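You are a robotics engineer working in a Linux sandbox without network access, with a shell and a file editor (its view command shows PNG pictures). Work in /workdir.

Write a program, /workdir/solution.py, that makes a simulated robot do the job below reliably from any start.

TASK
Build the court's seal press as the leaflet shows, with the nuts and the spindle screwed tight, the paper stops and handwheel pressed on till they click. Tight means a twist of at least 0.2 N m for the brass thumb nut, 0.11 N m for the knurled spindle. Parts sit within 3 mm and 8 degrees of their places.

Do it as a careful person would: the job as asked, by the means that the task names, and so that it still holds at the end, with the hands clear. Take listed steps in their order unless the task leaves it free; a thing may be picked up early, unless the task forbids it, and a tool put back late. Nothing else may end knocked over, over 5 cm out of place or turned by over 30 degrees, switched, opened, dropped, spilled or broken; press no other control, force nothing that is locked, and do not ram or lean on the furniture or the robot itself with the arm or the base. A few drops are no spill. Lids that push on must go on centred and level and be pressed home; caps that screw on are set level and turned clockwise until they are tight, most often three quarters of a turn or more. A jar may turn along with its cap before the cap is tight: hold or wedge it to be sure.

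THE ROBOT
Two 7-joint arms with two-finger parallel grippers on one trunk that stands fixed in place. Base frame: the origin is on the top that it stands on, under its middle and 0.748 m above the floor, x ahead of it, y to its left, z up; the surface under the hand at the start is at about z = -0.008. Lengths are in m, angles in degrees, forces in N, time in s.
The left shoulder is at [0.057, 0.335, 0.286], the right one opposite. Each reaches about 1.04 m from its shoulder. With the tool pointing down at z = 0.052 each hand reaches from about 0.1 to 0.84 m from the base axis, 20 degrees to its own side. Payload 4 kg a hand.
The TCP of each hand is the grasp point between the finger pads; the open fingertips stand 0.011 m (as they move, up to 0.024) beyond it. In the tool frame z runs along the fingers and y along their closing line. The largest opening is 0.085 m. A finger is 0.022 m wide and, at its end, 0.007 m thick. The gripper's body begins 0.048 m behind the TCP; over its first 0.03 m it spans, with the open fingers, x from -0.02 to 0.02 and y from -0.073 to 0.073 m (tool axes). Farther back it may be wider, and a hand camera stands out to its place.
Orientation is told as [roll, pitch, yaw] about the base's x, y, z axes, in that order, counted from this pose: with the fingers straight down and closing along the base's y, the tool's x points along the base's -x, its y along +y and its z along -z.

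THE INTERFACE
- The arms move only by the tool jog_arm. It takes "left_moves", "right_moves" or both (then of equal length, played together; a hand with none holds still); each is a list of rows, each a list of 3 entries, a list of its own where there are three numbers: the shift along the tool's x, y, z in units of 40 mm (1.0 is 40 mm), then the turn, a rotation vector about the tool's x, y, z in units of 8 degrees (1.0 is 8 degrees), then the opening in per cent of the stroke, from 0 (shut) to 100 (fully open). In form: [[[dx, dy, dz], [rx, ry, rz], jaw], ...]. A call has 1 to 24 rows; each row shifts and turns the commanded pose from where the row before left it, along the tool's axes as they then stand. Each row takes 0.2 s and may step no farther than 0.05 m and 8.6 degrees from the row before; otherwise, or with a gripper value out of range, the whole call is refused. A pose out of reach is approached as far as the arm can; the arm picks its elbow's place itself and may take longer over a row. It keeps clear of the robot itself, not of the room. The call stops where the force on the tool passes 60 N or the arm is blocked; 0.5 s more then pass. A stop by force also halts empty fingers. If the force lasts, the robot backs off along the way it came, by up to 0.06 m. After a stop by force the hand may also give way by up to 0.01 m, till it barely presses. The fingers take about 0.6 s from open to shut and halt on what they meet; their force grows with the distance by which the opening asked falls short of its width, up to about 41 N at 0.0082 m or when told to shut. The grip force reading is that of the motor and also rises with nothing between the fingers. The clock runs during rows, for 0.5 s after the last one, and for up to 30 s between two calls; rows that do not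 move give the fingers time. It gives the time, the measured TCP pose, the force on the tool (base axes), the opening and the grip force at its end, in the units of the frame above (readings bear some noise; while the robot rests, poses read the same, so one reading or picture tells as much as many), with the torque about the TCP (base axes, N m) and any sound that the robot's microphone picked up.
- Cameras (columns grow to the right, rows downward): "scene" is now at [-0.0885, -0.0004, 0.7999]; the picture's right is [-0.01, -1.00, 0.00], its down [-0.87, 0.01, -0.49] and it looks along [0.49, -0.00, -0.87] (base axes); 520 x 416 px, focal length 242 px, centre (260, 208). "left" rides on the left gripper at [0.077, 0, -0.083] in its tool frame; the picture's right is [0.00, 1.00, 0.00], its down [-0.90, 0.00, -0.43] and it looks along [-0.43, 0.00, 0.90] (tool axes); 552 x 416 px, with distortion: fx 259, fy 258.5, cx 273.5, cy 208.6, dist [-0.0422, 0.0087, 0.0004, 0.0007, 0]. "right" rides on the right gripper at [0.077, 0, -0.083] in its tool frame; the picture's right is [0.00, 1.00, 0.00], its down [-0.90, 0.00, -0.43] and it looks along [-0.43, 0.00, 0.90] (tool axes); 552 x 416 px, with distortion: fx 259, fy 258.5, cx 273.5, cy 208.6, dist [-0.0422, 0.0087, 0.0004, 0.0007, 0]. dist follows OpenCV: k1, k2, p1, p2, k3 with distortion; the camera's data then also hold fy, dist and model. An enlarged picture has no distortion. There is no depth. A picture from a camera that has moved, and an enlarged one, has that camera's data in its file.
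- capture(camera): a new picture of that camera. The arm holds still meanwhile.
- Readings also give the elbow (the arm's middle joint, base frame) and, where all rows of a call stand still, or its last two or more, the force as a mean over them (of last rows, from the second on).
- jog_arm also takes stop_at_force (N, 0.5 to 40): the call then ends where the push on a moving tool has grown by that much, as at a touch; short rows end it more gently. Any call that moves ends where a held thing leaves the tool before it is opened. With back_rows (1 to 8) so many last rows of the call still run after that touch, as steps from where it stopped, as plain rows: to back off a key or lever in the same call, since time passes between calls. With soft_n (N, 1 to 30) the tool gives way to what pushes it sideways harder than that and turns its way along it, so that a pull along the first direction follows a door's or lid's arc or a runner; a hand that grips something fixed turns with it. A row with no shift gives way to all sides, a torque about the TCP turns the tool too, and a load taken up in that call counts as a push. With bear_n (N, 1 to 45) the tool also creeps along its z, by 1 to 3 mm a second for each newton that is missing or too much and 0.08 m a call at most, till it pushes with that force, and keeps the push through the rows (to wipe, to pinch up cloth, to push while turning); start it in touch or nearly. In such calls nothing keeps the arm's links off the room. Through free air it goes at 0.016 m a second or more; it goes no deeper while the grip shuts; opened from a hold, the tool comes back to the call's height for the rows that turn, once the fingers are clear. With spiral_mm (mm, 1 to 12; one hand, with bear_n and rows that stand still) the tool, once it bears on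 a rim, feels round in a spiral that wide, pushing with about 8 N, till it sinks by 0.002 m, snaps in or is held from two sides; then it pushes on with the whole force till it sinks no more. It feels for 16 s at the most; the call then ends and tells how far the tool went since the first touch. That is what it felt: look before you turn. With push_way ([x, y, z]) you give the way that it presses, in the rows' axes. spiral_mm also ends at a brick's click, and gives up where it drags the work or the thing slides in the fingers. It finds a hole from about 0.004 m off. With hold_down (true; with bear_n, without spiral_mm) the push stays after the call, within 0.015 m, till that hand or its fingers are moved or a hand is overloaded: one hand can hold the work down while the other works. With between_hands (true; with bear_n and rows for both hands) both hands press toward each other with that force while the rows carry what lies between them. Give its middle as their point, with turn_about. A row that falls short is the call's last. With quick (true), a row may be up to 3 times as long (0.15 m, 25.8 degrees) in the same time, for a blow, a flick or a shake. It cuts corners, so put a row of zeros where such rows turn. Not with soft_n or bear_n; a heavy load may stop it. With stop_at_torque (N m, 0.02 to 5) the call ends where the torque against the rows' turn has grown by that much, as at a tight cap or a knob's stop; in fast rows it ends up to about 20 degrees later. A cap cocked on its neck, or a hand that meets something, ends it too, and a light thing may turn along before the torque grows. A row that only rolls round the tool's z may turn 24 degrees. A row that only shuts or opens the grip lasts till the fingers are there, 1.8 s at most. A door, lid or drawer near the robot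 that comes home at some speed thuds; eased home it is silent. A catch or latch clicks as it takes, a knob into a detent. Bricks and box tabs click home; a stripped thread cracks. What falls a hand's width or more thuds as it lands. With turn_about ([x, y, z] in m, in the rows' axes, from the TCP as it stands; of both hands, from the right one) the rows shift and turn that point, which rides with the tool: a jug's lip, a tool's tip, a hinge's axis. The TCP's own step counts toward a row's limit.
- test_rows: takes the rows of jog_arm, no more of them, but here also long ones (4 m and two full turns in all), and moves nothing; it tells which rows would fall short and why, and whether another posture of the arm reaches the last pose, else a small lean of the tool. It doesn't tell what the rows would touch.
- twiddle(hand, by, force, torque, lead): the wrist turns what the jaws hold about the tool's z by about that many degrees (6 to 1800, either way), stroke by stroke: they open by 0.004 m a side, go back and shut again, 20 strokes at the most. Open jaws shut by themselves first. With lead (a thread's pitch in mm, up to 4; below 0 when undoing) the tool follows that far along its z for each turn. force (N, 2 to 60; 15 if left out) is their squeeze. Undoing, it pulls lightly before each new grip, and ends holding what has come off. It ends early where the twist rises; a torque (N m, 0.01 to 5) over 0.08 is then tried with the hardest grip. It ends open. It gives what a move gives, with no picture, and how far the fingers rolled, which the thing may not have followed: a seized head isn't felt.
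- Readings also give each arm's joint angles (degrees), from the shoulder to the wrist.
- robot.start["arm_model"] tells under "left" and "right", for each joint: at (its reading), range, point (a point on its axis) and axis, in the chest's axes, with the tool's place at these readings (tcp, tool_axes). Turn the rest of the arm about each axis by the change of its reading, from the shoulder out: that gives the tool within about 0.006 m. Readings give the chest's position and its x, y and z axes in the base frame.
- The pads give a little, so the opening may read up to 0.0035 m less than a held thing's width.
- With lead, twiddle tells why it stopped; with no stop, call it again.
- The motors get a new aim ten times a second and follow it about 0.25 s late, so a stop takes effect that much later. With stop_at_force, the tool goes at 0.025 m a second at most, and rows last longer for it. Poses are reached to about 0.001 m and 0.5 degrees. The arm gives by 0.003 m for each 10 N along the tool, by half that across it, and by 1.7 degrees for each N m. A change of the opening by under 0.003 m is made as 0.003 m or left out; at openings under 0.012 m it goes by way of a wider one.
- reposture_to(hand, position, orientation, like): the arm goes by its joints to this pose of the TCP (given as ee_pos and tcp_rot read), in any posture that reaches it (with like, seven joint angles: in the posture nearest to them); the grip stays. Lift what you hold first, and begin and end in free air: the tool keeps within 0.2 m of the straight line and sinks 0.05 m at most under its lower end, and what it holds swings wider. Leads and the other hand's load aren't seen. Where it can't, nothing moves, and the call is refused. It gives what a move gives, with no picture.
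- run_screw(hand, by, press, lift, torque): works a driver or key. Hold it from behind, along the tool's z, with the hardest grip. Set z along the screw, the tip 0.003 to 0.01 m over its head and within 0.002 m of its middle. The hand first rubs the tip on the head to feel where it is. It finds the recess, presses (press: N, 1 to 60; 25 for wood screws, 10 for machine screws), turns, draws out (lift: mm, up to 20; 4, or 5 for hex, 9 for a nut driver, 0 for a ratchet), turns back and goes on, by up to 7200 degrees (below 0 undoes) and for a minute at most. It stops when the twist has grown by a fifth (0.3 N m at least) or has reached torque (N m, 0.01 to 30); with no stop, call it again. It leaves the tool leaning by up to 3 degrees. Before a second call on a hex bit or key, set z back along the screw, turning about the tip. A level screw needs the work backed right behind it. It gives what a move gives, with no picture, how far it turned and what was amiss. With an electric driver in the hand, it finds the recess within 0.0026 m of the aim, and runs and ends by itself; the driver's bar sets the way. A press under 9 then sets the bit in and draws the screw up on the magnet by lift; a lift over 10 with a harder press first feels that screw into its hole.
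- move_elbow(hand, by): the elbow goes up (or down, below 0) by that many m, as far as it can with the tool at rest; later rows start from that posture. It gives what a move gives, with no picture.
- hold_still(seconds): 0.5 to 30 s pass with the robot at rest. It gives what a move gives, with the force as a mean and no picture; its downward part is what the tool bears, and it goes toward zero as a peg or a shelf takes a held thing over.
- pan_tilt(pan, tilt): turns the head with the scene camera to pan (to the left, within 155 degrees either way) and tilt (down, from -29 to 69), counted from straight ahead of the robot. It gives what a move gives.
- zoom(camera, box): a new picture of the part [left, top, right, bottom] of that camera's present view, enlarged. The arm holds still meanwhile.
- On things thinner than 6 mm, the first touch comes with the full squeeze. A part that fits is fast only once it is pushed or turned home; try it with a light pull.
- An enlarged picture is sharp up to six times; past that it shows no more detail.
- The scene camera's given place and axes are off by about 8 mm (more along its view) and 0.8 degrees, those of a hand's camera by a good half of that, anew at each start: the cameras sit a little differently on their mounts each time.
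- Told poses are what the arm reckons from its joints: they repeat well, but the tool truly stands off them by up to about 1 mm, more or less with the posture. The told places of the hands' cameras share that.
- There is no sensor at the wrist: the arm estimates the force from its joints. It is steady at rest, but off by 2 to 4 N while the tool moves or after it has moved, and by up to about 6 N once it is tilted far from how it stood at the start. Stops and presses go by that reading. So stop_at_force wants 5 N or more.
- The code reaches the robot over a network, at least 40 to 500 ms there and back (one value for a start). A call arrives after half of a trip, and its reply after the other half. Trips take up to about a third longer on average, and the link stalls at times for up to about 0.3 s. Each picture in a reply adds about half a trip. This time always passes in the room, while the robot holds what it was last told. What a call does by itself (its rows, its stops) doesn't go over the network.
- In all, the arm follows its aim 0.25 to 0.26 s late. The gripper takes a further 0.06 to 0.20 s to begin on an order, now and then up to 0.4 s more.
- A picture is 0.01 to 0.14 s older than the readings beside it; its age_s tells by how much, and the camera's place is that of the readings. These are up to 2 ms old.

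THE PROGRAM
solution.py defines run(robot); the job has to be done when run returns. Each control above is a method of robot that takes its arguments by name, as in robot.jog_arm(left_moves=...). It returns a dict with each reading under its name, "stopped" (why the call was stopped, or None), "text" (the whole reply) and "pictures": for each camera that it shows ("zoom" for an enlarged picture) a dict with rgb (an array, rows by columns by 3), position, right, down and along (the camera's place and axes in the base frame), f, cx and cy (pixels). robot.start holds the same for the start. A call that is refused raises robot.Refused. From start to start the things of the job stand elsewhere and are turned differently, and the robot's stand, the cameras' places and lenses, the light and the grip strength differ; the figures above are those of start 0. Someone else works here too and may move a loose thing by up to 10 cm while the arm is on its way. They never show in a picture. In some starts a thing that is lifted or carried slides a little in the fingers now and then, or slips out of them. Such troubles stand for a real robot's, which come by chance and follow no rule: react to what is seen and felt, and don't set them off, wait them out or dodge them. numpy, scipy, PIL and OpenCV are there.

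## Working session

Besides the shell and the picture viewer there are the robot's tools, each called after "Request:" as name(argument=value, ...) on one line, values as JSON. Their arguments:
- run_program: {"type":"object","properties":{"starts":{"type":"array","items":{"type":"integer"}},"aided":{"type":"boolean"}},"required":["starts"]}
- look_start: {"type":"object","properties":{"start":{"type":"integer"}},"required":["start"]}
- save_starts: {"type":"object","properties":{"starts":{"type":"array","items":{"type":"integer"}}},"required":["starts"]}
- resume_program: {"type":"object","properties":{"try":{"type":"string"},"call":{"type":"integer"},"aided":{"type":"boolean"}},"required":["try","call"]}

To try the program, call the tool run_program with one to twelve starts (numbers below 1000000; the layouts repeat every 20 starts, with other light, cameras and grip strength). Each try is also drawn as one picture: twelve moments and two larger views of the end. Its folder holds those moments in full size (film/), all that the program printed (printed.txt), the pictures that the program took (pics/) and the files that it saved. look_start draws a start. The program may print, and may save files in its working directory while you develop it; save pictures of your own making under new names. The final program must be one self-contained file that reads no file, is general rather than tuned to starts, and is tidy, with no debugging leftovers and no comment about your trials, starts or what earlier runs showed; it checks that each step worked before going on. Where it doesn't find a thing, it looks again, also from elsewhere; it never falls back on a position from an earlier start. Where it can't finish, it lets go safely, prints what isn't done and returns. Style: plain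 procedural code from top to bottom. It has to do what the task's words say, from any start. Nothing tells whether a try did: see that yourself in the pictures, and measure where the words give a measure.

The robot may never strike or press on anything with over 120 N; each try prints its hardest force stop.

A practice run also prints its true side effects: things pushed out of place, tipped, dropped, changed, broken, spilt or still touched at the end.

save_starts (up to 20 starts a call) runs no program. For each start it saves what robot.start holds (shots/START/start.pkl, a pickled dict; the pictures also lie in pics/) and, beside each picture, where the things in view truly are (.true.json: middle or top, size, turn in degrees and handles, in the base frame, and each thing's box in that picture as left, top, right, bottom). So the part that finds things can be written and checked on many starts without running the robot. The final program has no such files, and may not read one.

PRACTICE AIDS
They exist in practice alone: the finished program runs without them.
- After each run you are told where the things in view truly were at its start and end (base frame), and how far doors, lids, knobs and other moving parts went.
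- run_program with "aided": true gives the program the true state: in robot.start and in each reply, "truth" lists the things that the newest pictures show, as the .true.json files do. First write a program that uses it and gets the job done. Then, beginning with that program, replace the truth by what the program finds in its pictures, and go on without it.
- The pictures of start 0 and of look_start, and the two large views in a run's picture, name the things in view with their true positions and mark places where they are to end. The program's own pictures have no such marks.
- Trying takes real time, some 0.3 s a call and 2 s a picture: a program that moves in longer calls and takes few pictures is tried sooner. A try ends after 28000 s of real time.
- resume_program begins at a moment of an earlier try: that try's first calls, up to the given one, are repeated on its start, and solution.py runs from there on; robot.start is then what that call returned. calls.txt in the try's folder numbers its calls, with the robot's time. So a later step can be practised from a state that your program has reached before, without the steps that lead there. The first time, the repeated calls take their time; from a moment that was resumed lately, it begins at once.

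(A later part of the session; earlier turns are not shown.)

```bash
cd /workdir && cat src/j_building.py
```

```text
# ---------------------------------------------------------------- building the press

# The leaflet's order: each part, its place in the press, and its height where it first meets its seat.
STEPS = [("paper stop", (-HOLE_X, HOLE_Y, 25), 35), ("paper stop", (HOLE_X, HOLE_Y, 25), 35),
         ("counter die", (0, 0, 22), 26.4), ("seal die", (0, 0, 32.5), 32.5),
         ("black pillar", (-ROD_X, 0, 34), ROD_TOP + 18), ("black pillar", (ROD_X, 0, 34), ROD_TOP + 18),
         ("guide bar", (0, 0, 56), ROD_TOP + 4),
         ("brass pillar", (-ROD_X, 0, 72), ROD_TOP + 12), ("brass pillar", (ROD_X, 0, 72), ROD_TOP + 12),
         ("bridge", (0, 0, 90), ROD_TOP + 6),
         ("thumb nut", (-ROD_X, 0, 103.5), ROD_TOP + 7), ("thumb nut", (ROD_X, 0, 103.5), ROD_TOP + 7),
         ("spindle", (0, 0, 107), 130), ("handwheel", (0, 0, 120), 130)]

# How far over its place a part rests before it is pressed or screwed home.
PROUD = {"paper stop": 2, "handwheel": 2, "thumb nut": 8, "spindle": 10.5}
PUSH_FITS = ("paper stop", "handwheel")
# Each thread's pitch, and the twist in N m that it is tightened with.
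THREADS = {"thumb nut": (1.25, 0.3), "spindle": (1.75, 0.17)}


def measure_press(hand, screens):
    """Measures the press anew from where the hand is, since the arm's own error changes with its posture."""
    view = hand_view(hand, carry(state["press"], Z * 45), 95, [(state["built"], state["press"]), *screens])
    pose, support, _ = fit(PLATE + RODS, state["press"], [view], [2, 2, 1, 0, 0, 1], 2)
    print("press", hand, round(support, 2), difference(pose, state["press"]))  #DBG
    sketch([view], [(PLATE + RODS, pose)], f"press {support:.2f}")  #DBG
    if support < 0.3:
        raise Failed("the press is not where it was")
    state["press"] = pose


def tool_for(part, x, y, z):
    """The tool's pose that holds the part upright at a place of the press."""
    now = state[part["hand"]]["aim"] @ part["hold"]
    axes = spin(unit(np.cross(now[:3, 2], Z)) * lean(now)) @ now[:3, :3]
    if part["name"] in BARS:
        axes = spin(Z * wrapped(2 * (heading(state["press"][:3, 0]) - heading(axes[:, 0]))) / 2) @ axes
    return frame(carry(state["press"], (x, y, z)), axes) @ inverse(part["hold"])


def height_of(pose):
    return pose[2, 3] - state["press"][2, 3]


def line_up(part, place, entry):
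    """Carries the part to just over its place, and measures the press and the part there."""
    hand, shape, (x, y, z) = part["hand"], SHAPES[part["name"]], place
    turns = (0, 180) if part["name"] in BARS else range(0, 360, 15)
    part["wide"] = part["width"] + 8
    _, tool = plan_pose(hand, part, state["press"] @ shift(x, y, z), turns, part["wide"])
    if tool is None:
        raise Failed(f"there is no room to fit the {part['name']}")
    approach(hand, shift(z=entry - z + 35) @ tool, shift(z=entry - z + 14) @ tool, part)
    measure_press(hand, [(shape, measured(hand) @ part["hold"])])
    measure_hold(part, furniture())
    go(hand, tool_for(part, x, y, entry + 3), step=5)


def lower(part, place):
    """Lowers the part until it rests on its seat, feeling round for the way in where it catches."""
    name, hand, (x, y, z) = part["name"], part["hand"], place
    rest = z + PROUD.get(name, 0)
    goal = tool_for(part, x, y, rest - (5 if name in PUSH_FITS else 2.5))
    for _ in range(3):
        go(hand, goal, step=3, free=False, stop_at_force=9)
        left = height_of(measured(hand) @ part["hold"]) - rest
        print("slid", round(left, 2), force(hand), state["clicked"])  #DBG
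        if left < 1.8 or name == "seal die" or not gripped(part):
            go(hand, shift(z=(measured(hand) - state[hand]["aim"])[2, 3]) @ state[hand]["aim"], free=False)
            return
        order("jog_arm", **{hand + "_moves": resting_rows(hand, 10)}, bear_n=12, spiral_mm=3)
        forget_aim(hand)
        goal = shift(z=rest - 2.5 - height_of(measured(hand) @ part["hold"])) @ measured(hand)
    raise Failed(f"the {name} does not go down")


def twist(hand, name):
    """Turns a threaded part clockwise and leaves the fingers open round it. Tells whether it came up tight."""
    pitch, torque = THREADS[name]
    reply = order("twiddle", hand=hand, by=760, force=20, torque=torque, lead=pitch)
    state[hand]["jaw"] = min(100 * max(opening(hand), 2 * handle(name)["half"][1] + 10) / STROKE, 100)
    wind_back(hand)
    print("twist", reply.get("fingers rolled"), reply["stopped"])  #DBG
    return "torque asked for" in (reply["stopped"] or "")


def put_on(part, place, entry):
    """Sets a held part on its seat and lets go."""
    line_up(part, place, entry)
    state["clicked"] = False
    lower(part, place)
    let_go(part)


def on_seat(hand, name, place):
    """The pose in which the hand's camera sees the part on its seat, be it home or still proud."""
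    press, shape = state["press"], SHAPES[name]
    screens = [(RODS, press), (PLATE + state["built"], shift(z=-1) @ press)]
    view = hand_view(hand, carry(press, place), extent(shape) + 12, screens)
    fits = [fit(shape, press @ shift(*place) @ shift(z=rise), [view], [1, 1, 2, 2, 2, 1], 2)
            for rise in np.arange(0, PROUD.get(name, 0) + 1, 2.6)]
    pose, support, _ = max(fits, key=lambda result: result[1])
    error = difference(pose, press @ shift(*place))
    print("seat", name, round(support, 2), round(merit(name, pose, [view], support), 2), error, truth_error(name, pose))  #DBG
    sketch([view], [(shape, pose)], f"seat {support:.2f}")  #DBG
    if support < 0.33 or length(error[:2]) > 2.5 or length(error[3:]) > 6 or error[2] > PROUD.get(name, 0) + 3:
        raise Failed(f"the {name} is not on its seat")
    return pose


def reach_over(hand, name, pose, depth, width):
    """Brings the upright hand down along a seated part's axis, until its fingertips are depth below the part's top."""
    top = max(solid["middle"][2] + solid["half"][2] for solid in (SHAPES[name] if depth < 0 else [handle(name)]))
    point = carry(pose, Z * top) + Z * (tip_reach(width) - depth)
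    things, now = obstacles(hand), heading(state[hand]["aim"][:3, 0])
    for swing in sorted(range(-180, 180, 15), key=abs):
        tool = frame(point, downward(now + swing))
        if reachable(hand, tool) and room(shift(z=-3) @ tool, state[hand]["jaw"] * STROKE / 100, things) > 0:
            return tool
    raise Failed(f"there is no room for the hand at the {name}")


def press_home(hand, name, place):
    """Pushes on a seated part with the shut fingertips, harder each time, until it clicks."""
    pose = on_seat(hand, name, place)
    if state["clicked"]:
        return
    set_jaws(hand, 0)
    tool = reach_over(hand, name, pose, -3, 0)
    approach(hand, shift(z=40) @ tool, tool)
    for push, step in ((20, 1), (30, 1), (40, 1), (40, 2.5)):
        if not state["clicked"]:
            go(hand, tool, free=False)
            go(hand, shift(z=-26) @ tool, step=step * 1.1, free=False, stop_at_force=push)
            print("pushed", push, (measured(hand) - tool)[:3, 3], force(hand), state["clicked"])  #DBG
    withdraw(hand)
    set_jaws(hand, STROKE)
    on_seat(hand, name, place)
    if not state["clicked"]:
        raise Failed(f"the {name} does not click")


def screw_home(hand, name, place):
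    """Turns a started part until it is tight on its seat, following it down by eye."""
    pose = on_seat(hand, name, place)
    width = 2 * handle(name)["half"][1]
    state[hand]["jaw"] = 100 * (width + 12) / STROKE
    tool = reach_over(hand, name, pose, 9, width)
    approach(hand, shift(z=35) @ tool, tool)
    for _ in range(6):
        tight = twist(hand, name)
        state[hand]["way out"] = shift(z=40) @ measured(hand)
        pose = on_seat(hand, name, place)
        if tight and height_of(pose) < place[2] + 2.6:
            withdraw(hand)
            return
        go(hand, reach_over(hand, name, pose, 9, width), step=3)
    raise Failed(f"the {name} does not come tight on its seat")


def found_on_seat(name, place):
    """Looks whether a part that has gone astray is on its seat after all. Gives the hand that sees it there."""
    point = carry(state["press"], place)
    hand = min(HANDS, key=lambda hand: length(point - shoulder(hand)))
    park(OTHER[hand])
    state[hand]["jaw"] = 100.0
    travel(hand, plan_viewpoint(hand, point + Z * 15))
    try:
        on_seat(hand, name, place)
    except Failed:
        return None
    return hand


def build_in(name, place, entry):
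    """Fits one part; after a mishap, goes on from wherever the part then is."""
    part = None
    for attempt in range(12):
        state["mishaps"] = attempt
        try:
            recover()
            hand = found_on_seat(name, place) if part and part["pose"] is None else None
            if hand is None:
                part = None
                part = fetch(name, carry(state["press"], place))
                hand = part["hand"]
                put_on(part, place, entry)
            finish = screw_home if name in THREADS else press_home if name in PUSH_FITS else on_seat
            finish(hand, name, place)
            state["parts"] = [other for other in state["parts"] if other is not part]
            state["built"] += [solid | {"middle": solid["middle"] + place} for solid in SHAPES[name]]
            return
        except (Failed, state["robot"].Refused) as trouble:
            print(f"Trying the {name} again: {trouble}.")
    raise Failed(f"the {name} could not be fitted")


def stand_clear():
    """Puts down what the hands still hold and takes them away from the work, as far as that is possible."""
    for action in (recover, lambda: park("left"), lambda: park("right")):
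        try:
            action()
        except (Failed, state["robot"].Refused) as trouble:
            print(f"While standing clear: {trouble}.")


def run(robot):
    to_do = list(STEPS)
    try:
        if RESUME: restore(robot, *RESUME); to_do = to_do[-len(state["parts"]):]  #DBG
        else:  #DBG
            get_ready(robot)  #UNINDENT
        while to_do:
            checkpoint(to_do[0][0])  #DBG
            build_in(*to_do[0])
            to_do.pop(0)
    except (Failed, robot.Refused) as trouble:
        print(f"Giving up: {trouble}.")
    except Exception: print(traceback.format_exc())  #DBG
    if "leaflet" in state:
        stand_clear()
    print("Not fitted: " + ", ".join(name for name, _, _ in to_do) + "." if to_do else "The seal press is built.")
```

```bash
cd /workdir && cat src/c_edges.py src/d_search.py
```

```text
# ---------------------------------------------------------------- edges of a shape in a picture

def circle(middle, radius, spacing):
    """Points, outward directions and tangents round a level circle."""
    angles = np.linspace(0, 2 * np.pi, max(12, int(2 * np.pi * radius / spacing)), endpoint=False)
    outward = np.c_[np.cos(angles), np.sin(angles), 0 * angles]
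    return middle + radius * outward, outward, np.c_[-outward[:, 1], outward[:, 0], 0 * angles]


def line(start, end, spacing):
    """Points and tangents along a straight edge."""
    count = max(1, int(length(end - start) / spacing))
    shares = (np.arange(count)[:, None] + 0.5) / count
    return start + shares * (end - start), np.tile(unit(end - start), (count, 1))


def solid_edges(solid, eye, spacing):
    """Yields points, tangents and weights of the edges that face the eye; outlines weigh most."""
    middle, half = solid["middle"], solid["half"]

    def weights(points, normal, other_normal):
        facing = [np.sum((eye - points) * n, axis=1) > 0 for n in (normal, other_normal)]
        return (facing[0] ^ facing[1]) + 0.5 * (facing[0] & facing[1])

    if solid["round"]:
        ends = []
        for way, bevel in zip((-Z, Z), solid["bevels"]):
            ends.append(middle + way * (half[2] - bevel))
            points, outward, tangents = circle(ends[-1], half[0], spacing)
            yield points, tangents, weights(points, outward, outward + way if bevel else way)
            if bevel:
                points, outward, tangents = circle(middle + way * half[2], half[0] - bevel, spacing)
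                yield points, tangents, weights(points, outward + way, way)
        towards = (eye - middle) * (1, 1, 0)
        if length(towards) > half[0] and length(ends[1] - ends[0]) > spacing / 2:
            near = half[0] / length(towards)
            for across in (np.cross(Z, unit(towards)), np.cross(unit(towards), Z)):
                flank = half[0] * (near * unit(towards) + np.sqrt(1 - near ** 2) * across)
                points, tangents = line(ends[0] + flank, ends[1] + flank, spacing)
                yield points, tangents, np.ones(len(points))
    else:
        for along, first, second in ((X, Y, Z), (Y, Z, X), (Z, X, Y)):
            for a, b in ((first, second), (first, -second), (-first, second), (-first, -second)):
                points, tangents = line(middle + (a + b - along) * half, middle + (a + b + along) * half, 2 * spacing)
                yield points, tangents, weights(points, a, b)
    for way in (-Z, Z):
        if (eye - middle) @ way > half[2]:
            for x, y, radius in solid["bores"]:
                points, _, tangents = circle(middle + (x, y, 0) + way * half[2], radius, spacing)
                yield points, tangents, np.full(len(points), 0.6 if solid["round"] else 1.0)


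def hidden(points, eye, shape, margin=-0.05):
    """Which points the shape hides from the eye, all in the shape's own frame."""
    rays = eye - points
    rays[np.abs(rays) < 1e-9] = 1e-9
    result = np.zeros(len(points), bool)
    for solid in shape:
        local, half = points - solid["middle"], solid["half"] + margin
        low, high = -half, half
        if solid["round"]:
            low, high = low + Z * solid["bevels"][0], high - Z * solid["bevels"][1]
        first, second = (low - local) / rays, (high - local) / rays
        enter, leave = np.minimum(first, second), np.maximum(first, second)
        if solid["round"]:
            squared = np.sum(rays[:, :2] ** 2, axis=1)
            nearest = -np.sum(rays[:, :2] * local[:, :2], axis=1) / squared
            chord = nearest ** 2 - (np.sum(local[:, :2] ** 2, axis=1) - half[0] ** 2) / squared
            chord = np.sign(chord) * np.sqrt(np.abs(chord))
            enter[:, :2], leave[:, :2] = (nearest - chord)[:, None], (nearest + chord)[:, None]
        result |= np.maximum(enter.max(axis=1), 0) < np.minimum(leave.min(axis=1), 1)
    return result


def screened(points, eye, things, margin=-0.05):
    """Which points any of the things hides from the eye."""
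    result = np.zeros(len(points), bool)
    for shape, pose in things:
        result |= hidden(carry(inverse(pose), points), carry(inverse(pose), eye), shape, margin)
    return result


def project(view, points):
    local = carry(inverse(view["pose"]), points)
    return view["centre"] + view["f"] * local[..., :2] / np.maximum(local[..., 2:], 1)


def outline(shape, pose, view, spacing, blockers=()):
    """The visible edge points of a shape: places, pixels, normals in the picture and weights."""
    eye = carry(inverse(pose), view["pose"][:3, 3])
    edges = [edge for solid in shape for edge in solid_edges(solid, eye, spacing)]
    points, tangents, weights = (np.concatenate(column) for column in zip(*edges))
    keep = weights > 0
    keep[keep] = ~hidden(points[keep], eye, shape)
    points, tangents, weights = carry(pose, points[keep]), tangents[keep] @ pose[:3, :3].T, weights[keep]
    keep = ~screened(points, view["pose"][:3, 3], blockers)
    pixels = project(view, points[keep])
    along = unit(project(view, points[keep] + 0.1 * tangents[keep]) - pixels)
    return points[keep], pixels, along[:, ::-1] * (1, -1), weights[keep]


def make_view(picture, camera_pose, blockers=()):
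    """A picture made ready for measuring: its camera, and gradients that favour colour over shade."""
    level = np.log(cv2.GaussianBlur(picture["rgb"].astype(np.float32), (0, 0), 0.8) + 30)
    red, green, blue = cv2.split(level)
    channels = cv2.merge([(red + green + blue) / 3, 2 * (red - green), red + green - 2 * blue])
    return {"pose": camera_pose, "f": picture["f"], "centre": np.array([picture["cx"], picture["cy"]]) - 0.5,
            "rgb": picture["rgb"], "blockers": list(blockers), "size": np.array(picture["rgb"].shape[1::-1]),
            "dx": cv2.Sobel(channels, -1, 1, 0, scale=1 / 8), "dy": cv2.Sobel(channels, -1, 0, 1, scale=1 / 8)}


def inside(view, pixels):
    return np.all((pixels > 2) & (pixels < view["size"] - 3), axis=-1)


def edge_profiles(view, pixels, normals, reach):
    """How much the picture looks like a sharp edge across each normal, in steps of half a pixel."""
    offsets = np.arange(-2 * reach - 6, 2 * reach + 7) / 2
    spots = (pixels[:, None] + normals[:, None] * offsets[:, None]).astype(np.float32)
    dx, dy = (cv2.remap(view[key], spots, None, cv2.INTER_LINEAR) for key in ("dx", "dy"))
    nx, ny = normals.T[:, :, None, None].astype(np.float32)
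    strength = np.maximum(length(dx * nx + dy * ny) - length(dy * nx - dx * ny), 0)
    crest = np.maximum(strength[:, 6:-6] - 0.5 * np.minimum(strength[:, :-12], strength[:, 12:]) - 0.004, 0)
    peak = cv2.dilate(crest, np.ones((1, 9))) + 1e-6
    return offsets[6:-6], (crest / peak) ** 4 * peak / (peak + 0.025)


def fit(shape, pose, views, slack, reach=2.0, prior=None, axes=np.eye(3)):
    """Draws a shape onto the edges within reach. Slack tells how far it may shift along and turn about the axes.

    Gives the pose, the share of the edges that the pictures bear out, and the pose's covariance.
    """
    prior = pose if prior is None else prior
    freedoms = np.kron(np.eye(2), axes) / np.maximum(slack, 1e-3)
    stiffness = freedoms @ freedoms.T
    spacing = max(0.8, max(solid["half"].max() for solid in shape) / 60)
    finest = min(length(view["pose"][:3, 3] - pose[:3, 3]) / view["f"] for view in views)
    for blur in (*np.geomspace(max(reach, finest), finest, 5), finest):
        sides = []
        for view in views:
            points, pixels, normals, weights = outline(shape, pose, view, spacing, view["blockers"])
            keep = inside(view, pixels)
            if keep.sum() < 8:
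                continue
            points, pixels, normals, weights = points[keep], pixels[keep], normals[keep], weights[keep]
            local = carry(inverse(view["pose"]), points)
            grain = local[:, 2:] / view["f"]
            ways = np.c_[normals, -np.sum(normals * local[:, :2], axis=1) / local[:, 2]] @ view["pose"][:3, :3].T
            slopes = np.c_[ways, np.radians(np.cross(points - pose[:3, 3], ways))]
            offsets, profiles = edge_profiles(view, pixels, normals, int(3 * blur / grain.mean()) + 3)
            sides.append((slopes, weights, offsets * grain, profiles, np.maximum(blur, grain)))
        if not sides:
            return pose, 0.0, np.linalg.inv(stiffness)
        strayed, change = difference(pose, prior), np.zeros(6)
        for _ in range(4):
            normal, pull, borne, total = stiffness.copy(), -stiffness @ strayed, 0, 0
            for slopes, weights, offsets, profiles, width in sides:
                votes = profiles * np.exp(-0.5 * ((offsets - (slopes @ change)[:, None]) / width) ** 2)
                found = np.sum(votes ** 2 * offsets, axis=1) / (np.sum(votes ** 2, axis=1) + 1e-12)
                trust = weights * votes.max(axis=1)
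                normal += slopes.T * (trust / (3 * width[:, 0]) ** 2) @ slopes
                pull += slopes.T @ (trust * found / (3 * width[:, 0]) ** 2)
                borne, total = borne + trust.sum(), total + weights.sum()
            change = np.linalg.solve(normal, pull)
        pose = nudged(pose, change)
    return pose, borne / total, np.linalg.inv(normal)


# ---------------------------------------------------------------- searching a picture for a shape

def ramp(values, none, full):
    return np.clip((values - none) / (full - none), 0, 1)


def tones(rgb, reference, haze):
    """Lightness, redness and yellowness against a reference colour; haze mutes what happens in the dark."""
    level = np.log((rgb.astype(np.float32) + haze) / (reference.astype(np.float32) + haze))
    return level.mean(axis=-1), level[..., 0] - level[..., 1], level[..., 1] - level[..., 2]


def standing_out(view):
    """How much each pixel differs from its surroundings, 0 to 1. A close view has no surroundings to go by."""
    scale = (view["pose"][2, 3] - state["press"][2, 3]) / view["f"] / 3
    if scale * view["size"][1] < 40:
        return 1
    small = cv2.resize(view["rgb"], None, fx=scale, fy=scale, interpolation=cv2.INTER_AREA)
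    small = cv2.medianBlur(cv2.copyMakeBorder(small, *[13] * 4, cv2.BORDER_REFLECT), 27)
    differences = []
    for x, y in ((13, 13), (7, 7), (7, 19), (19, 7), (19, 19)):
        light, red, yellow = tones(view["rgb"], cv2.resize(small[y:y - 26, x:x - 26], view["size"]), 80)
        differences.append(np.sqrt(light ** 2 + 12 * red ** 2 + 6 * yellow ** 2))
    return ramp(np.min(differences, axis=0), 0.08, 0.2)


def paint_map(view, paint):
    """How well each pixel suits a paint, 0 to 1, judged against the mat's colour in that camera."""
    if "paints" not in view:
        light, red, yellow = tones(view["rgb"], view["mat"], 6)
        neutral = ramp(red, 0.4, 0.25) * ramp(red, -0.15, -0.05) * ramp(yellow, 0.2, 0.03)
        paints = {"red": ramp(red, 0.7, 1.1),
                  "green": ramp(red, -0.1, -0.35),
                  "brass": ramp(yellow - 0.5 * red, 0.15, 0.55) * ramp(red, 0.05, 0.2),
                  "black": ramp(light, -0.3, -0.7) * ramp(red, 0.65, 0.4) * ramp(red, -0.3, -0.1) * ramp(yellow, 0.55, 0.25),
                  "steel": neutral * np.maximum(ramp(red - yellow, 0.04, 0.12), ramp(light, -0.2, -0.6)),
                  "white": neutral * ramp(red - yellow, 0.04, 0.12) * ramp(light, -0.5, 0.1)}
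        odd = standing_out(view)
        view["paints"] = {name: (match * odd).astype(np.float32) for name, match in paints.items()}
    return view["paints"][paint]


def paint_pattern(shape, pose, view):
    """Weights that average over a shape's painted pixels, less its fringe, and the corner where they begin."""
    hulls = [cv2.convexHull(project(view, carry(pose, skin([solid], 5 if solid["round"] else 200))).round().astype(np.int32))
             for solid in shape]
    fringe = int(3 * view["f"] / length(pose[:3, 3] - view["pose"][:3, 3])) + 1
    every = np.concatenate(hulls)[:, 0]
    corner = np.maximum(every.min(axis=0) - fringe - 2, -view["size"])
    size = np.clip(every.max(axis=0) + fringe + 3 - corner, 1, 3 * view["size"])
    painted, whole = np.zeros((2, size[1], size[0]), np.float32)
    for solid, hull in zip(shape, hulls):
        cv2.fillConvexPoly(painted, (hull - corner).astype(np.int32), int(solid["paint"] == shape[0]["paint"]))
        cv2.fillConvexPoly(whole, (hull - corner).astype(np.int32), 1)
    ring = cv2.dilate(whole, np.ones((2 * fringe + 1,) * 2)) - whole
    return painted / (painted.sum() + 1) - 0.7 * ring / (ring.sum() + 1), corner


def paint_share(shape, pose, view):
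    """How well the shape's paint fills its outline in the picture, and stops there."""
    pattern, corner = paint_pattern(shape, pose, view)
    window = cv2.warpAffine(paint_map(view, shape[0]["paint"]), np.c_[np.eye(2), -corner], pattern.shape[::-1])
    return max(0.0, float(np.sum(window * pattern)))


def plan_view(view, middle, half, grain, paint):
    """A square of the picture, redrawn as if its camera looked straight down, with the edges' directions."""
    eye = view["pose"][:3, 3]
    f, size = (eye[2] - middle[2]) / grain, int(2 * half / grain)
    pose = frame(eye, spin(X * 180))
    centre = size / 2 - (middle - eye)[:2] * (1, -1) / grain
    lens, flat_lens = (np.array([[g, 0, c[0]], [0, g, c[1]], [0, 0, 1]]) for g, c in ((view["f"], view["centre"]), (f, centre)))
    warp = lens @ view["pose"][:3, :3].T @ pose[:3, :3] @ np.linalg.inv(flat_lens)

    def redrawn(picture, border=cv2.BORDER_CONSTANT):
        return cv2.warpPerspective(picture, warp, (size, size), flags=cv2.INTER_LINEAR | cv2.WARP_INVERSE_MAP, borderMode=border)

    smooth = cv2.GaussianBlur(view["rgb"], (0, 0), max(0.1, 0.35 * grain * view["f"] / length(middle - eye)))
    flat = make_view({"rgb": redrawn(smooth, cv2.BORDER_REPLICATE), "f": f, "cx": centre[0] + 0.5, "cy": centre[1] + 0.5}, pose)
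    doubled = np.dstack([np.sum(flat["dx"] ** 2 - flat["dy"] ** 2, axis=2), np.sum(2 * flat["dx"] * flat["dy"], axis=2)])
    strength = np.sqrt(length(doubled)) * redrawn(np.ones(smooth.shape[:2], np.float32))
    crest = np.maximum(strength - 0.7 * cv2.GaussianBlur(strength, (0, 0), 2.5) - 0.003, 0)
    flat["directions"] = cv2.GaussianBlur(unit(doubled) * (crest / (crest + 0.02))[..., None], (0, 0), 0.8)
    if paint:
        flat["paint"] = redrawn(paint_map(view, paint))
    return flat


def rough_matches(shape, attitudes, view, middle, half, grain, paint=None):
    """The best place in a square for each attitude, as (score, pose), best first."""
    flat = plan_view(view, middle, half + 1.7 * extent(shape) + 10 * grain, grain, paint)
    steps, matches = int(half / grain), []
    for attitude in attitudes:
        pose = shift(*middle[:2]) @ attitude
        _, pixels, normals, weights = outline(shape, pose, flat, 1.5 * grain)
        painted, corner = paint_pattern(shape, pose, flat)
        low, high = corner - steps, corner + painted.shape[::-1] + steps
        if low.min() < 0 or np.any(high > flat["size"]):
            continue
        window = np.s_[low[1]:high[1], low[0]:high[0]]
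        pattern = np.zeros((*painted.shape, 2), np.float32)
        spots = (pixels - corner).round().astype(int)
        doubled = np.c_[normals[:, 0] ** 2 - normals[:, 1] ** 2, 2 * normals[:, 0] * normals[:, 1]]
        np.add.at(pattern, (spots[:, 1], spots[:, 0]), doubled * (weights / weights.sum())[:, None])
        scores = np.maximum(cv2.matchTemplate(flat["directions"][window], pattern, cv2.TM_CCORR), 0)
        if paint:
            scores *= 0.15 + np.maximum(cv2.matchTemplate(flat["paint"][window], painted, cv2.TM_CCORR), 0)
        _, score, _, spot = cv2.minMaxLoc(scores)
        scale = (view["pose"][2, 3] - pose[2, 3]) / flat["f"]
        matches.append((score, shift((spot[0] - steps) * scale, (steps - spot[1]) * scale) @ pose))
    return sorted(matches, key=lambda match: -match[0])
```

```bash
cd /workdir && cat src/g_finding.py && cat dev.py && cat exp/harness.py mk.sh o.sh f.sh ed.py exp/plan.py
```

```text
# ---------------------------------------------------------------- finding the loose parts

BARS = ("guide bar", "bridge")
EITHER_WAY_UP = ("black pillar", "brass pillar", "guide bar")
RESTING_TILTS = {"paper stop": (90, 180), "counter die": (0,), "seal die": (0, 108), "black pillar": (0, 90),
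                 "brass pillar": (0, 90), "thumb nut": (0, 90, 180), "spindle": (90, 73), "handwheel": (0,),
                 "guide bar": (0,), "bridge": (0,)}


def off_board(point):
    """How far a point lies beyond the board's edges, along the board's x and y."""
    return (np.abs(carry(inverse(state["press"]), point) - BOARD[0]["middle"]) - BOARD[0]["half"])[:2]


def attitudes_at(name, middle, half):
    """The ways that a part may rest in a square: on level ground, or leaning on the board's edge."""
    if name in BARS:
        return [spin(Z * yaw) for yaw in range(0, 180, 3)]
    widest = 180 if name in EITHER_WAY_UP else 360
    ways = [leaning(azimuth, tilt) for tilt in RESTING_TILTS[name] for azimuth in range(0, widest if tilt % 180 else 1, 15)]
    for axis in np.flatnonzero(np.abs(off_board(middle) - 8) < half):
        across = heading(state["press"][:3, axis])
        ways += [leaning(across + swing, tilt) for swing in (-25, 0, 25, 155, 180, 205) for tilt in range(22, widest // 2 - 10, 23)]
    return ways


def ground(name):
    return [(GROUND + (HOLDERS if name in BARS else []), state["press"])]


def grounded(name, pose, eye):
    """The pose moved along the line of sight until the part rests on something."""
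    points = carry(pose, skin(SHAPES[name], 4))
    ray = (pose[:3, 3] - eye) / (pose[2, 3] - eye[2])
    rises = state["press"][2, 3] - points[:, 2].min() + np.arange(-BOARD_THICK, REST_TOP + 1)
    gaps = clearance((points + rises[:, None, None] * ray).reshape(-1, 3), ground(name)).reshape(len(rises), -1).min(axis=1)
    return shift(*ray * rises[np.argmax(np.minimum(gaps, 0) - 0.15 * rises)]) @ pose


def settled(name, pose):
    """The pose without the small errors of measuring: at a resting tilt if near one, and touching the ground."""
    tilt = min(RESTING_TILTS[name], key=lambda resting: abs(resting - lean(pose)))
    if abs(tilt - lean(pose)) < (1.5 if name in BARS else 5):
        pose = nudged(pose, np.r_[0, 0, 0, unit(np.cross(Z, pose[:3, 2])) * (tilt - lean(pose))])
    gap = clearance(carry(pose, skin(SHAPES[name], 2)), ground(name)).min()
    return shift(z=-gap) @ pose if abs(gap) < 3 else pose


def merit(name, pose, views, support):
    """How sure it is that the part lies there, from its edges' support and its paint."""
    return support * np.sqrt(0.3 + 0.7 * np.mean([paint_share(SHAPES[name], pose, view) for view in views]))


def best_view(views, point):
    return min(views, key=lambda view: np.abs(2 * project(view, point) / view["size"] - 1).max())


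def furniture():
    press = state["press"]
    return [(HOLDERS, press), (PLATE + RODS + state["built"], press), (LEAFLET, state["leaflet"]), (STANDS, frame())]


def other_parts(part=None):
    return [(SHAPES[other["name"]], other["pose"]) for other in state["parts"] if other is not part and other["pose"] is not None]


def likely_spots(name, views):
    """Spots of a part's paint that no known thing accounts for, the most striking first."""
    level = state["press"][2, 3]
    grid = np.array([(x, y, level + 6) for x in range(0, 700, 5) for y in range(-650, 650, 5)])
    grid = grid[clearance(grid, [(WALLS, state["press"])]) > 10]
    strength = np.zeros(len(grid))
    for view in views:
        eye, pixels = view["pose"][:3, 3], project(view, grid).astype(int)
        blur = min(SHAPES[name][0]["half"][1], 12) * view["f"] / (eye[2] - level)
        paint = paint_map(view, SHAPES[name][0]["paint"])
        paint = cv2.blur(paint, (int(1.5 * blur) + 1,) * 2) - 0.7 * cv2.blur(paint, (int(6 * blur) + 1,) * 2)
        seen = np.flatnonzero(inside(view, pixels))
        seen = seen[paint[pixels[seen, 1], pixels[seen, 0]] > 0.1]
        behind = grid[seen] + (grid[seen] - eye) * 16 / (eye[2] - level)
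        seen = seen[~screened(behind, eye, furniture() + other_parts(), 1.5)]
        strength[seen] = np.maximum(strength[seen], paint[pixels[seen, 1], pixels[seen, 0]])
    spots = []
    while strength.max() > 0.1 and len(spots) < 16:
        spots.append(grid[strength.argmax()])
        strength[length(grid - spots[-1]) < (40 if name in BARS else 18)] = 0
    return spots


def plausible(name, pose, eye):
    """Whether a part can be seen in a pose and stay in it: as it does on level ground, or propped on the board's edge."""
    if screened(pose[None, :3, 3], eye, furniture()[1:], 2)[0]:
        return False
    return min(abs(lean(pose) - tilt) for tilt in RESTING_TILTS[name]) < 5 or -1 < off_board(pose[:3, 3]).max() < 18


def sightings_at(name, view, spot, half):
    """Likely poses of a part near a spot, one for each tilt, as (merit, name, pose)."""
    shape, eye, found = SHAPES[name], view["pose"][:3, 3], {}
    attitudes = [frame(Z * spot, axes) for axes in attitudes_at(name, spot, half)]
    matches = rough_matches(shape, attitudes, view, spot, half, 1.5 if name in BARS else 0.8, shape[0]["paint"])
    for score, pose in matches[:40]:
        tilt = round(lean(pose))
        if tilt not in found and score > 0.5 * matches[0][0] and plausible(name, pose := grounded(name, pose, eye), eye):
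            sway = 3 if tilt % 90 else 0.5
            pose, support, _ = fit(shape, pose, [view], [3, 3, 0.5, sway, sway, 8], 1.5)
            found[tilt] = (merit(name, pose, [view], support) * (0.93 if tilt % 90 else 1), name, grounded(name, pose, eye))
    return list(found.values())


def overlap(name, pose, other_name, other_pose):
    depths = [clearance(carry(a, skin(SHAPES[first], 5)), [(SHAPES[second], b)]).min()
              for first, a, second, b in ((name, pose, other_name, other_pose), (other_name, other_pose, name, pose))]
    return min(depths) < -3 or length(pose[:3, 3] - other_pose[:3, 3]) < 11


def search(views):
    """Looks in the pictures for all parts whose place is unknown: large ones first, and look-alikes together."""
    state["found"] = []  #DBG
    for names in (("counter die", "bridge", "handwheel"), ("guide bar", "black pillar"),
                  ("seal die", "brass pillar", "thumb nut"), ("paper stop", "spindle")):
        lost = [part for part in state["parts"] if part["pose"] is None and part["name"] in names]
        found = [sighting for name in {part["name"] for part in lost} for spot in likely_spots(name, views)
                 for sighting in sightings_at(name, best_view(views, spot), spot, SHAPES[name][0]["half"].max() + 10)]
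        found = [(score * 0.7 ** sum(name == mirage and length(pose[:3, 3] - point) < 15 for mirage, point in state["mirages"]),
                  name, pose) for score, name, pose in found]
        state["found"] += found  #DBG
        for score, name, pose in sorted(found, key=lambda sighting: -sighting[0]):
            wanted = [part for part in lost if part["name"] == name and part["pose"] is None]
            known = [part for part in state["parts"] if part["pose"] is not None]
            if wanted and score > 0.27 and not any(overlap(name, pose, part["name"], part["pose"]) for part in known):
                wanted[0].update(pose=settled(name, pose), merit=score)


import json,glob,numpy as np,cv2,pickle,os
from PIL import Image
from scipy.spatial.transform import Rotation as Rot
np.set_printoptions(precision=4,suppress=True,linewidth=200)
def load(f):
    p=json.load(open(f[:-4]+'.json'))
    for k in ('position','right','down','along'): p[k]=np.array(p[k])
    p['rgb']=np.array(Image.open(f).convert('RGB')); p['file']=f
    return p
def zooms(d): return [load(f) for f in sorted(glob.glob(d+'/pics/*zoom.png'),key=lambda f:int(os.path.basename(f).split('_')[0]))]
def sheet(ims,out,cols=3,scale=1.0):
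    ims=[cv2.resize(i,None,fx=scale,fy=scale,interpolation=cv2.INTER_AREA if scale<1 else cv2.INTER_CUBIC) for i in ims]
    h=max(i.shape[0] for i in ims);w=max(i.shape[1] for i in ims)
    M=np.zeros((h*((len(ims)+cols-1)//cols),w*cols,3),np.uint8)
    for k,i in enumerate(ims): M[k//cols*h:k//cols*h+i.shape[0],k%cols*w:k%cols*w+i.shape[1]]=i
    Image.fromarray(M).save(out)
def source(g,upto='z'):
    for f in sorted(glob.glob('/workdir/src/*.py')):
        if os.path.basename(f)[0]<=upto: exec(compile(open(f).read(),f,'exec'),g)
def told(p):
    T=np.eye(4); T[:3,:3]=Rot.from_matrix(np.array([p['right'],p['down'],p['along']]).T).as_matrix(); T[:3,3]=np.array(p['position'])*1000; return T
def draw(g,view,items,scale=1,text=None,crop=None):
    im=cv2.resize(view['rgb'],None,fx=scale,fy=scale,interpolation=cv2.INTER_CUBIC)
    for k,(shape,pose) in enumerate(items):
        _,px,_,w=g['outline'](shape,pose,view,max(0.8,2.5*np.linalg.norm(view['pose'][:3,3]-pose[:3,3])/view['f']/scale),view['blockers'])
        for p,ww in zip((px+.5)*scale-.5,w):
            if abs(p).max()<1e4: cv2.circle(im,(int(round(p[0]*16)),int(round(p[1]*16))),10,[(255,0,255),(0,80,255),(0,255,255)][k%3],-1,cv2.LINE_AA,4)
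    if text: cv2.putText(im,text,(4,16),0,0.5,(0,0,0),3); cv2.putText(im,text,(4,16),0,0.5,(255,255,0),1)
    return im
def tune(g,make,dims,free,cases,rounds=4,reach=0.6,verbose=True):
    """cases: list of dict(pose, views, slack). Joint linearised solve of dims and poses by finite differences."""
    for r in range(rounds):
        N=np.eye(len(free))*2.0; b=np.zeros(len(free)); sc=[]
        for c in cases:
            mk=(lambda d:make(d,c)) if make.__code__.co_argcount==2 else make
            sh=mk(dims)
            c['pose'],s,_=g['fit'](sh,c['pose'],c['views'],c['slack'],1.0 if r else c.get('reach',1.5),c.get('prior')); sc.append(s); T=c['pose']
            A=[];y=[];W=[]
            for v in c['views']:
                P,px,n,w=g['outline'](sh,T,v,0.8,v['blockers']); k=g['inside'](v,px); P,px,n,w=P[k],px[k],n[k],w[k]
                loc=g['carry'](g['inverse'](v['pose']),P); gr=loc[:,2:]/v['f']
                ways=np.c_[n,-np.sum(n*loc[:,:2],1)/loc[:,2]]@v['pose'][:3,:3].T
                J=np.c_[ways,np.radians(np.cross(P-T[:3,3],ways))]
                wd=np.maximum(reach*0.6**r,gr)
                off,pr=g['edge_profiles'](v,px,n,int(3*reach/gr.mean())+3); off=off*gr
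                vo=pr*np.exp(-.5*(off/wd)**2); f=(vo**2*off).sum(1)/((vo**2).sum(1)+1e-12)
                from scipy.spatial import cKDTree
                D=[]
                for nm in free:
                    dd=[]
                    for e in (0.05,-0.05):
                        d=dict(dims); d[nm]+=e
                        eye=g['carry'](g['inverse'](T),v['pose'][:3,3])
                        Q=g['carry'](T,np.concatenate([q[0] for so in mk(d) for q in g['solid_edges'](so,eye,0.05)]))
                        dd.append(np.sum((Q[cKDTree(Q).query(P)[1]]-P)*ways,1))
                    D.append((dd[0]-dd[1])/0.1)
                A.append(np.c_[np.array(D).T,J]); y.append(f); W.append(w*vo.max(1)/(3*wd[:,0])**2)
            A=np.vstack(A);y=np.concatenate(y);W=np.concatenate(W); m=len(free)
            H=A.T*W@A; h=A.T@(W*y); H[m:,m:]+=np.diag(1/np.maximum(np.array(c['slack'],float),1e-3)**2)
            K=H[:m,m:]@np.linalg.inv(H[m:,m:]); N+=H[:m,:m]-K@H[m:,:m]; b+=h[:m]-K@h[m:]
        d=np.linalg.solve(N,b)
        for nm,e in zip(free,d): dims[nm]+=e
        if verbose and r>=rounds-2: print(round(np.mean(sc),3),{k:round(float(dims[k]),2) for k in free})
    return dims
def surveys(g,pat='runs/*/survey.pkl'):
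    out={}
    for f in sorted(glob.glob('/workdir/'+pat)): out[int(f.split('start')[1].split('/')[0])]=f
    return dict(sorted(out.items()))
def revive(g,v):
    w=g['make_view']({'rgb':v['rgb'],'f':v['f'],'cx':v['centre'][0]+.5,'cy':v['centre'][1]+.5},v['pose']); w.update(v); return w
def load_survey(g,f):
    d=pickle.load(open(f,'rb')); d['views']=[revive(g,v) for v in d['views']]
    g['state'].clear(); g['state'].update(d['state']); return d
def mosaic(g,views,press,sc=1.0,xr=430,y0=-150,y1=190,key='rgb'):
    xs,ys=np.meshgrid(np.arange(-xr,xr,1/sc),np.arange(y1,y0,-1/sc)); P=g['carry'](press,np.dstack([xs,ys,0*xs]))
    out=np.zeros(xs.shape+(3,),np.uint8); best=np.full(xs.shape,1.0)
    for v in views:
        px=g['project'](v,P).astype(np.float32); d=np.abs(px/v['size']*2-1).max(-1)
        im=cv2.remap(v[key],px,None,cv2.INTER_LINEAR); k=d<best; out[k]=im[k]; best[k]=d[k]
    return out
NAMES={'white paper stop':'paper stop','red counter die':'counter die','brass seal die':'seal die','long black pillar':'black pillar','steel guide bar':'guide bar','short brass pillar':'brass pillar','green bridge':'bridge','brass thumb nut':'thumb nut','knurled spindle':'spindle','black handwheel':'handwheel'}
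MID={'paper stop':-5,'seal die':18,'spindle':-7,'handwheel':2,'bridge':1.5}
ALL=['paper stop']*2+['counter die','seal die']+['black pillar']*2+['guide bar']+['brass pillar']*2+['bridge']+['thumb nut']*2+['spindle','handwheel']
def true_things(s,extra=()):
    out=[]
    th=list(extra)
    for f in glob.glob(f'/workdir/shots/{s%20}/pics/*.true.json'):
        t=json.load(open(f)); th+=t['things'] if isinstance(t,dict) else t
    for t in th:
        if t['name'] in NAMES and not any(o['name']==t['name'] and np.linalg.norm(np.subtract(o['centre'],t['centre']))<.03 for o in out): out.append(t)
    return out
def err(name,pose,truth):
    c=pose[:3,3]+MID.get(name,0)*pose[:3,2]
    e=[(c-1000*np.array(t['centre']),t) for t in truth if NAMES.get(t['name'])==name]
    return min(e,key=lambda x:np.linalg.norm(x[0])) if e else (np.full(3,999.),{'tilt':-1})
def kload(g,f):
    d=pickle.load(open(f,'rb')); d['file']=f
    for v in d['views']: v['rgb']=cv2.imdecode(v['rgb'],1)
    d['views']=[revive(g,v) for v in d['views']]; return d
def kname(g,d):
    sh=d['items'][0][0]
    return min(g['SHAPES'],key=lambda n:np.abs(g['SHAPES'][n][0]['half']-sh[0]['half']).sum()+9*(g['SHAPES'][n][0]['paint']!=sh[0]['paint'])) if sh[0]['half'][0]<70 else 'press'
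def kfind(g,pat,name=None,text=''):
    out=[]
    for f in sorted(glob.glob(f'/workdir/runs/{pat}/k*.pkl')):
        d=pickle.load(open(f,'rb'))
        if (name is None or kname(g,d)==name) and d['text'].startswith(text): out.append(f)
    return out
def survey_at(g,run,n):
    """Rebuilds state (last checkpoint) and the survey that ended at program call n."""
    d='/workdir/runs/'+run
    cs=[f for f in sorted(glob.glob(d+'/c0*.pkl')+glob.glob(d+'/c1*.pkl')) if int(f[-8:-4])<n]
    st=g['state']; st.clear(); st.update(pickle.load(open(cs[-1],'rb'))); st.setdefault('mirages',[])
    calls=[int(l.split()[0]) for l in open(d+'/log.txt') if l[0]!=' ' and l.split()[1:2]==['zoom']]
    fs=sorted(glob.glob(d+'/pics/*zoom.png'),key=lambda f:int(os.path.basename(f).split('_')[0]))[-len(calls):]
    views=[]
    for c,f in zip(calls,fs):
        if n-6<c<=n:
            v=g['make_view'](load(f),st['scene']['pose']); v['mat']=st['scene']['mat']; views.append(v)
    seen=g['fit'](g['BOARD']+g['MAT']+g['HOLDERS']+g['PLATE']+g['RODS'],st['scene'].get('press',st['press']),views,[10,10,10,1,1,1],2)[0]
    for v in views: v['pose']=st['press']@g['inverse'](seen)@v['pose']
    return views
import pickle,time,builtins,json,traceback
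np.set_printoptions(precision=2,suppress=True,linewidth=220,legacy='1.25')
_out=open('out.txt','w'); _log=open('log.txt','w'); _n=[0]; TRUTH={}
def print(*a):
    s=' '.join(map(str,a))
    _out.write(f"[{_n[0]} {state.get('reading',{}).get('time',0):.0f}s] "+s+'\n'); _out.flush(); _log.write('   # '+s+'\n'); _log.flush()
def slim(v): return {k:x for k,x in v.items() if k not in('dx','dy')}
def _swivel(hand):
    p=measured(hand); along=unit(p[:3,3]-WRIST_TO_TCP*p[:3,2]-shoulder(hand)); up=unit(Z-along[2]*along)
    e=1000*np.array(state['reading'][hand+'_elbow'])-shoulder(hand)
    return np.degrees(np.arctan2(e@np.cross(up,along)*SIDE[hand],e@up))
_order=order
_KNOWN=('time','left_','right_','chest','head pan','left joints','right joints','stops so far')
def order(control,**k):
    _n[0]+=1
    r=_order(control,**k)
    tr=r.get('truth') or []
    TRUTH['last']=tr['things'] if isinstance(tr,dict) else tr
    if control in('zoom','capture'):
        _log.write(f"{_n[0]} {control} {k['camera']}\n"); return r
    hs=[h for h in HANDS if h+'_moves' in k or k.get('hand')==h]
    opts={a:(len(b) if a.endswith('moves') else b) for a,b in k.items() if a not in('hand','like','position','orientation')}
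    s=f"{_n[0]} t={r.get('time')} {control} {opts}"
    if control!='test_rows':
      for h in hs:
        rd=state['reading']
        s+=f" | {h[0]} {measured(h)[:3,3].round(1)} {rd[h+'_tcp_rot']} F{rd[h+'_contact_force']} M{rd[h+'_moment']} o={opening(h):.1f} g={rd[h+'_grasp_force']} sw={_swivel(h):.0f} q={np.round(rd[h+'_joint angles']).astype(int).tolist()} e={(1000*np.array(rd[h+'_elbow'])).round().astype(int).tolist()}"
    extra=[l for l in r['text'].split('\n') if l and not l.startswith(_KNOWN)]
    _log.write(s+(' >> '+' / '.join(extra) if extra else '')+'\n'); _log.flush()
    return r
_NAMES={'white paper stop':'paper stop','red counter die':'counter die','brass seal die':'seal die','long black pillar':'black pillar','steel guide bar':'guide bar','short brass pillar':'brass pillar','green bridge':'bridge','brass thumb nut':'thumb nut','knurled spindle':'spindle','black handwheel':'handwheel'}
_MID={'paper stop':-5,'seal die':18,'spindle':-7,'handwheel':2,'bridge':1.5}
def truth_error(name,pose):
    c=pose[:3,3]+_MID.get(name,0)*pose[:3,2]
    e=[(c-1000*np.array(t['centre']),t) for t in TRUTH.get('last',[]) if _NAMES.get(t['name'])==name]
    if not e: return ''
    d,t=min(e,key=lambda x:np.linalg.norm(x[0])); return f"TRUE err {d.round(1)} tilt {t.get('tilt')}"
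def sketch(views,items,text=''):
    ims=[]
    for view in views:
        im=np.ascontiguousarray(view['rgb']).copy()
        for k,(shape,pose) in enumerate(items):
            _,px,_,w=outline(shape,pose,view,max(0.8,5*length(view['pose'][:3,3]-pose[:3,3])/view['f']),view['blockers'])
            for p in px:
                if abs(p).max()<1e4: cv2.circle(im,(int(round(p[0]*16)),int(round(p[1]*16))),12,[(255,0,255),(0,80,255),(0,255,255)][k%3],-1,cv2.LINE_AA,4)
        cv2.putText(im,f'{_n[0]} {text}',(4,22),0,0.75,(0,0,0),4); cv2.putText(im,f'{_n[0]} {text}',(4,22),0,0.75,(255,255,0),2); ims.append(im)
    for k,im in enumerate(ims): cv2.imwrite(f'k{_n[0]:04d}{"ab"[k%2]}.jpg',im[...,::-1])
    pickle.dump(dict(views=[{k:(cv2.imencode('.png',x)[1] if k=='rgb' else x) for k,x in v.items() if k not in('dx','dy','paints')} for v in views],items=items,text=text,press=state['press'],truth=TRUTH.get('last')),open(f'k{_n[0]:04d}.pkl','wb'))
def checkpoint(tag):
    st={k:v for k,v in state.items() if k not in('robot','reading')}
    st['lenses']={c:{k:(np.zeros(x.shape[:2]+(0,)) if k=='rgb' else x) for k,x in p.items()} for c,p in st['lenses'].items()}
    pickle.dump(st,open(f'c{_n[0]:04d}.pkl','wb')); print('CHECKPOINT',tag)
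def restore(robot,blob,n):
    import base64
    state.clear(); state.update(pickle.loads(base64.b64decode(blob))); state.update(robot=robot,reading=dict(robot.start)); [state.setdefault(*a) for a in (('mirages',[]),('mishaps',0),('dice',np.random.default_rng(0)))]; _n[0]=n
#!/bin/bash
# mk.sh exp/eN.py [checkpoint.pkl]
cat src/*.py exp/harness.py $1 > solution.py
if [ -n "$2" ]; then n=$(basename $2 .pkl | sed 's/^c0*//'); echo "RESUME=('$(base64 -w0 $2)',$n)" >> solution.py; else echo "RESUME=None" >> solution.py; fi
python -m pyflakes solution.py 2>/dev/null | head; python -c "import ast;ast.parse(open('solution.py').read())"
#!/bin/bash
grep -v "\] \(left\|right\) \(press\|mount\)\|unwind\|CHECKPOINT lined\|^  File\|^    " $1/out.txt | sed "s/'cost': \([0-9]*\.[0-9][0-9]\)[0-9]*/\1/; s/'[a-z]*': //g; s/  */ /g; s/\(\.[0-9]\)\(99999\|00000\)[0-9]*/\1/g; s/\[ /[/g"
#!/bin/bash
# troubles of runs
for d in "$@"; do echo "== $d"; grep -h "Trying\|Giving\|While\|Error\|Not fitted\|is built\|pushed\|unwind.*xx" $d/out.txt | sed 's/; the commanded.*//; s/Trying the //; s/ again//; s/fell short: stopped in row [0-9]* ([a-z ]*)//; s/  */ /g' | cut -c1-130; done
def sub(p,a,b,n=1):
    import glob
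    if '/' not in p: p=glob.glob('/workdir/src/'+p+'_*.py')[0]
    s=open(p).read(); assert s.count(a)==n or (n==0 and a in s),(p,a,s.count(a)); open(p,'w').write(s.replace(a,b))
import os,sys; os.environ['OPENBLAS_NUM_THREADS']='1'
from dev import *
import time
source(globals()); G=globals()
def fake(h,pose,o=85):
    state['reading'].update({h+'_ee_pos':pose[:3,3]/1000,h+'_tcp_rot':Rotation.from_matrix(pose[:3,:3]@TOOL_ZERO).as_euler('xyz',degrees=True),h+'_opening':o/1000}); state[h]['aim']=pose; state[h]['jaw']=100*o/STROKE
def one(s):
    state.clear(); state.update(pickle.load(open(f'/workdir/st/state{s}.pkl','rb'))); state['reading']={}; state.update(mishaps=0,dice=np.random.default_rng(0)); state['leaflet']=state['press']@shift({12:-21.5,18:-14}.get(s,0))@LEAFLET_PLACE
    line=f'{s:2d} '; T=0
    for p in state['parts']:
        for h in HANDS: fake(h,parking(h))
        t=time.time(); nm=p['name'].split()[0][:3]+p['name'].split()[-1][0]
        try:
            g=plan_grasp(p); tl=angle_between(g['tool'][:3,2],-Z)
            usual=(g['route']=='ready' and g['cost']<0.8) or (g['route']=='pass on' and g['cost']<1.7)
            if not usual or tl>5: line+=f"{nm}{p['pose'][:2,3].round().astype(int)}:{g['hand'][0]},{g['route']},c{g['cost']:.2f},t{tl:.0f} "
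            state[g['hand']]['jaw']=100*g['wide']/STROKE
            w=plan_way(g['hand'],shift(z=90)@g['tool'])
            if len(w)>3: line+='(detour) '
        except Failed as e: line+=f"{nm}{p['pose'][:2,3].round().astype(int)}:FAIL {str(e)[-12:]} "
        t=time.time()-t; T+=t
        if t>4: line+=f'[{nm} {t:.0f}s] '
    return line+f' T={T:.0f}'
if __name__=='__main__':
    from multiprocessing import Pool
    with Pool(2) as p:
        for l in p.imap(one,list(map(int,sys.argv[1:])) or range(20)): print(l,flush=True)
```

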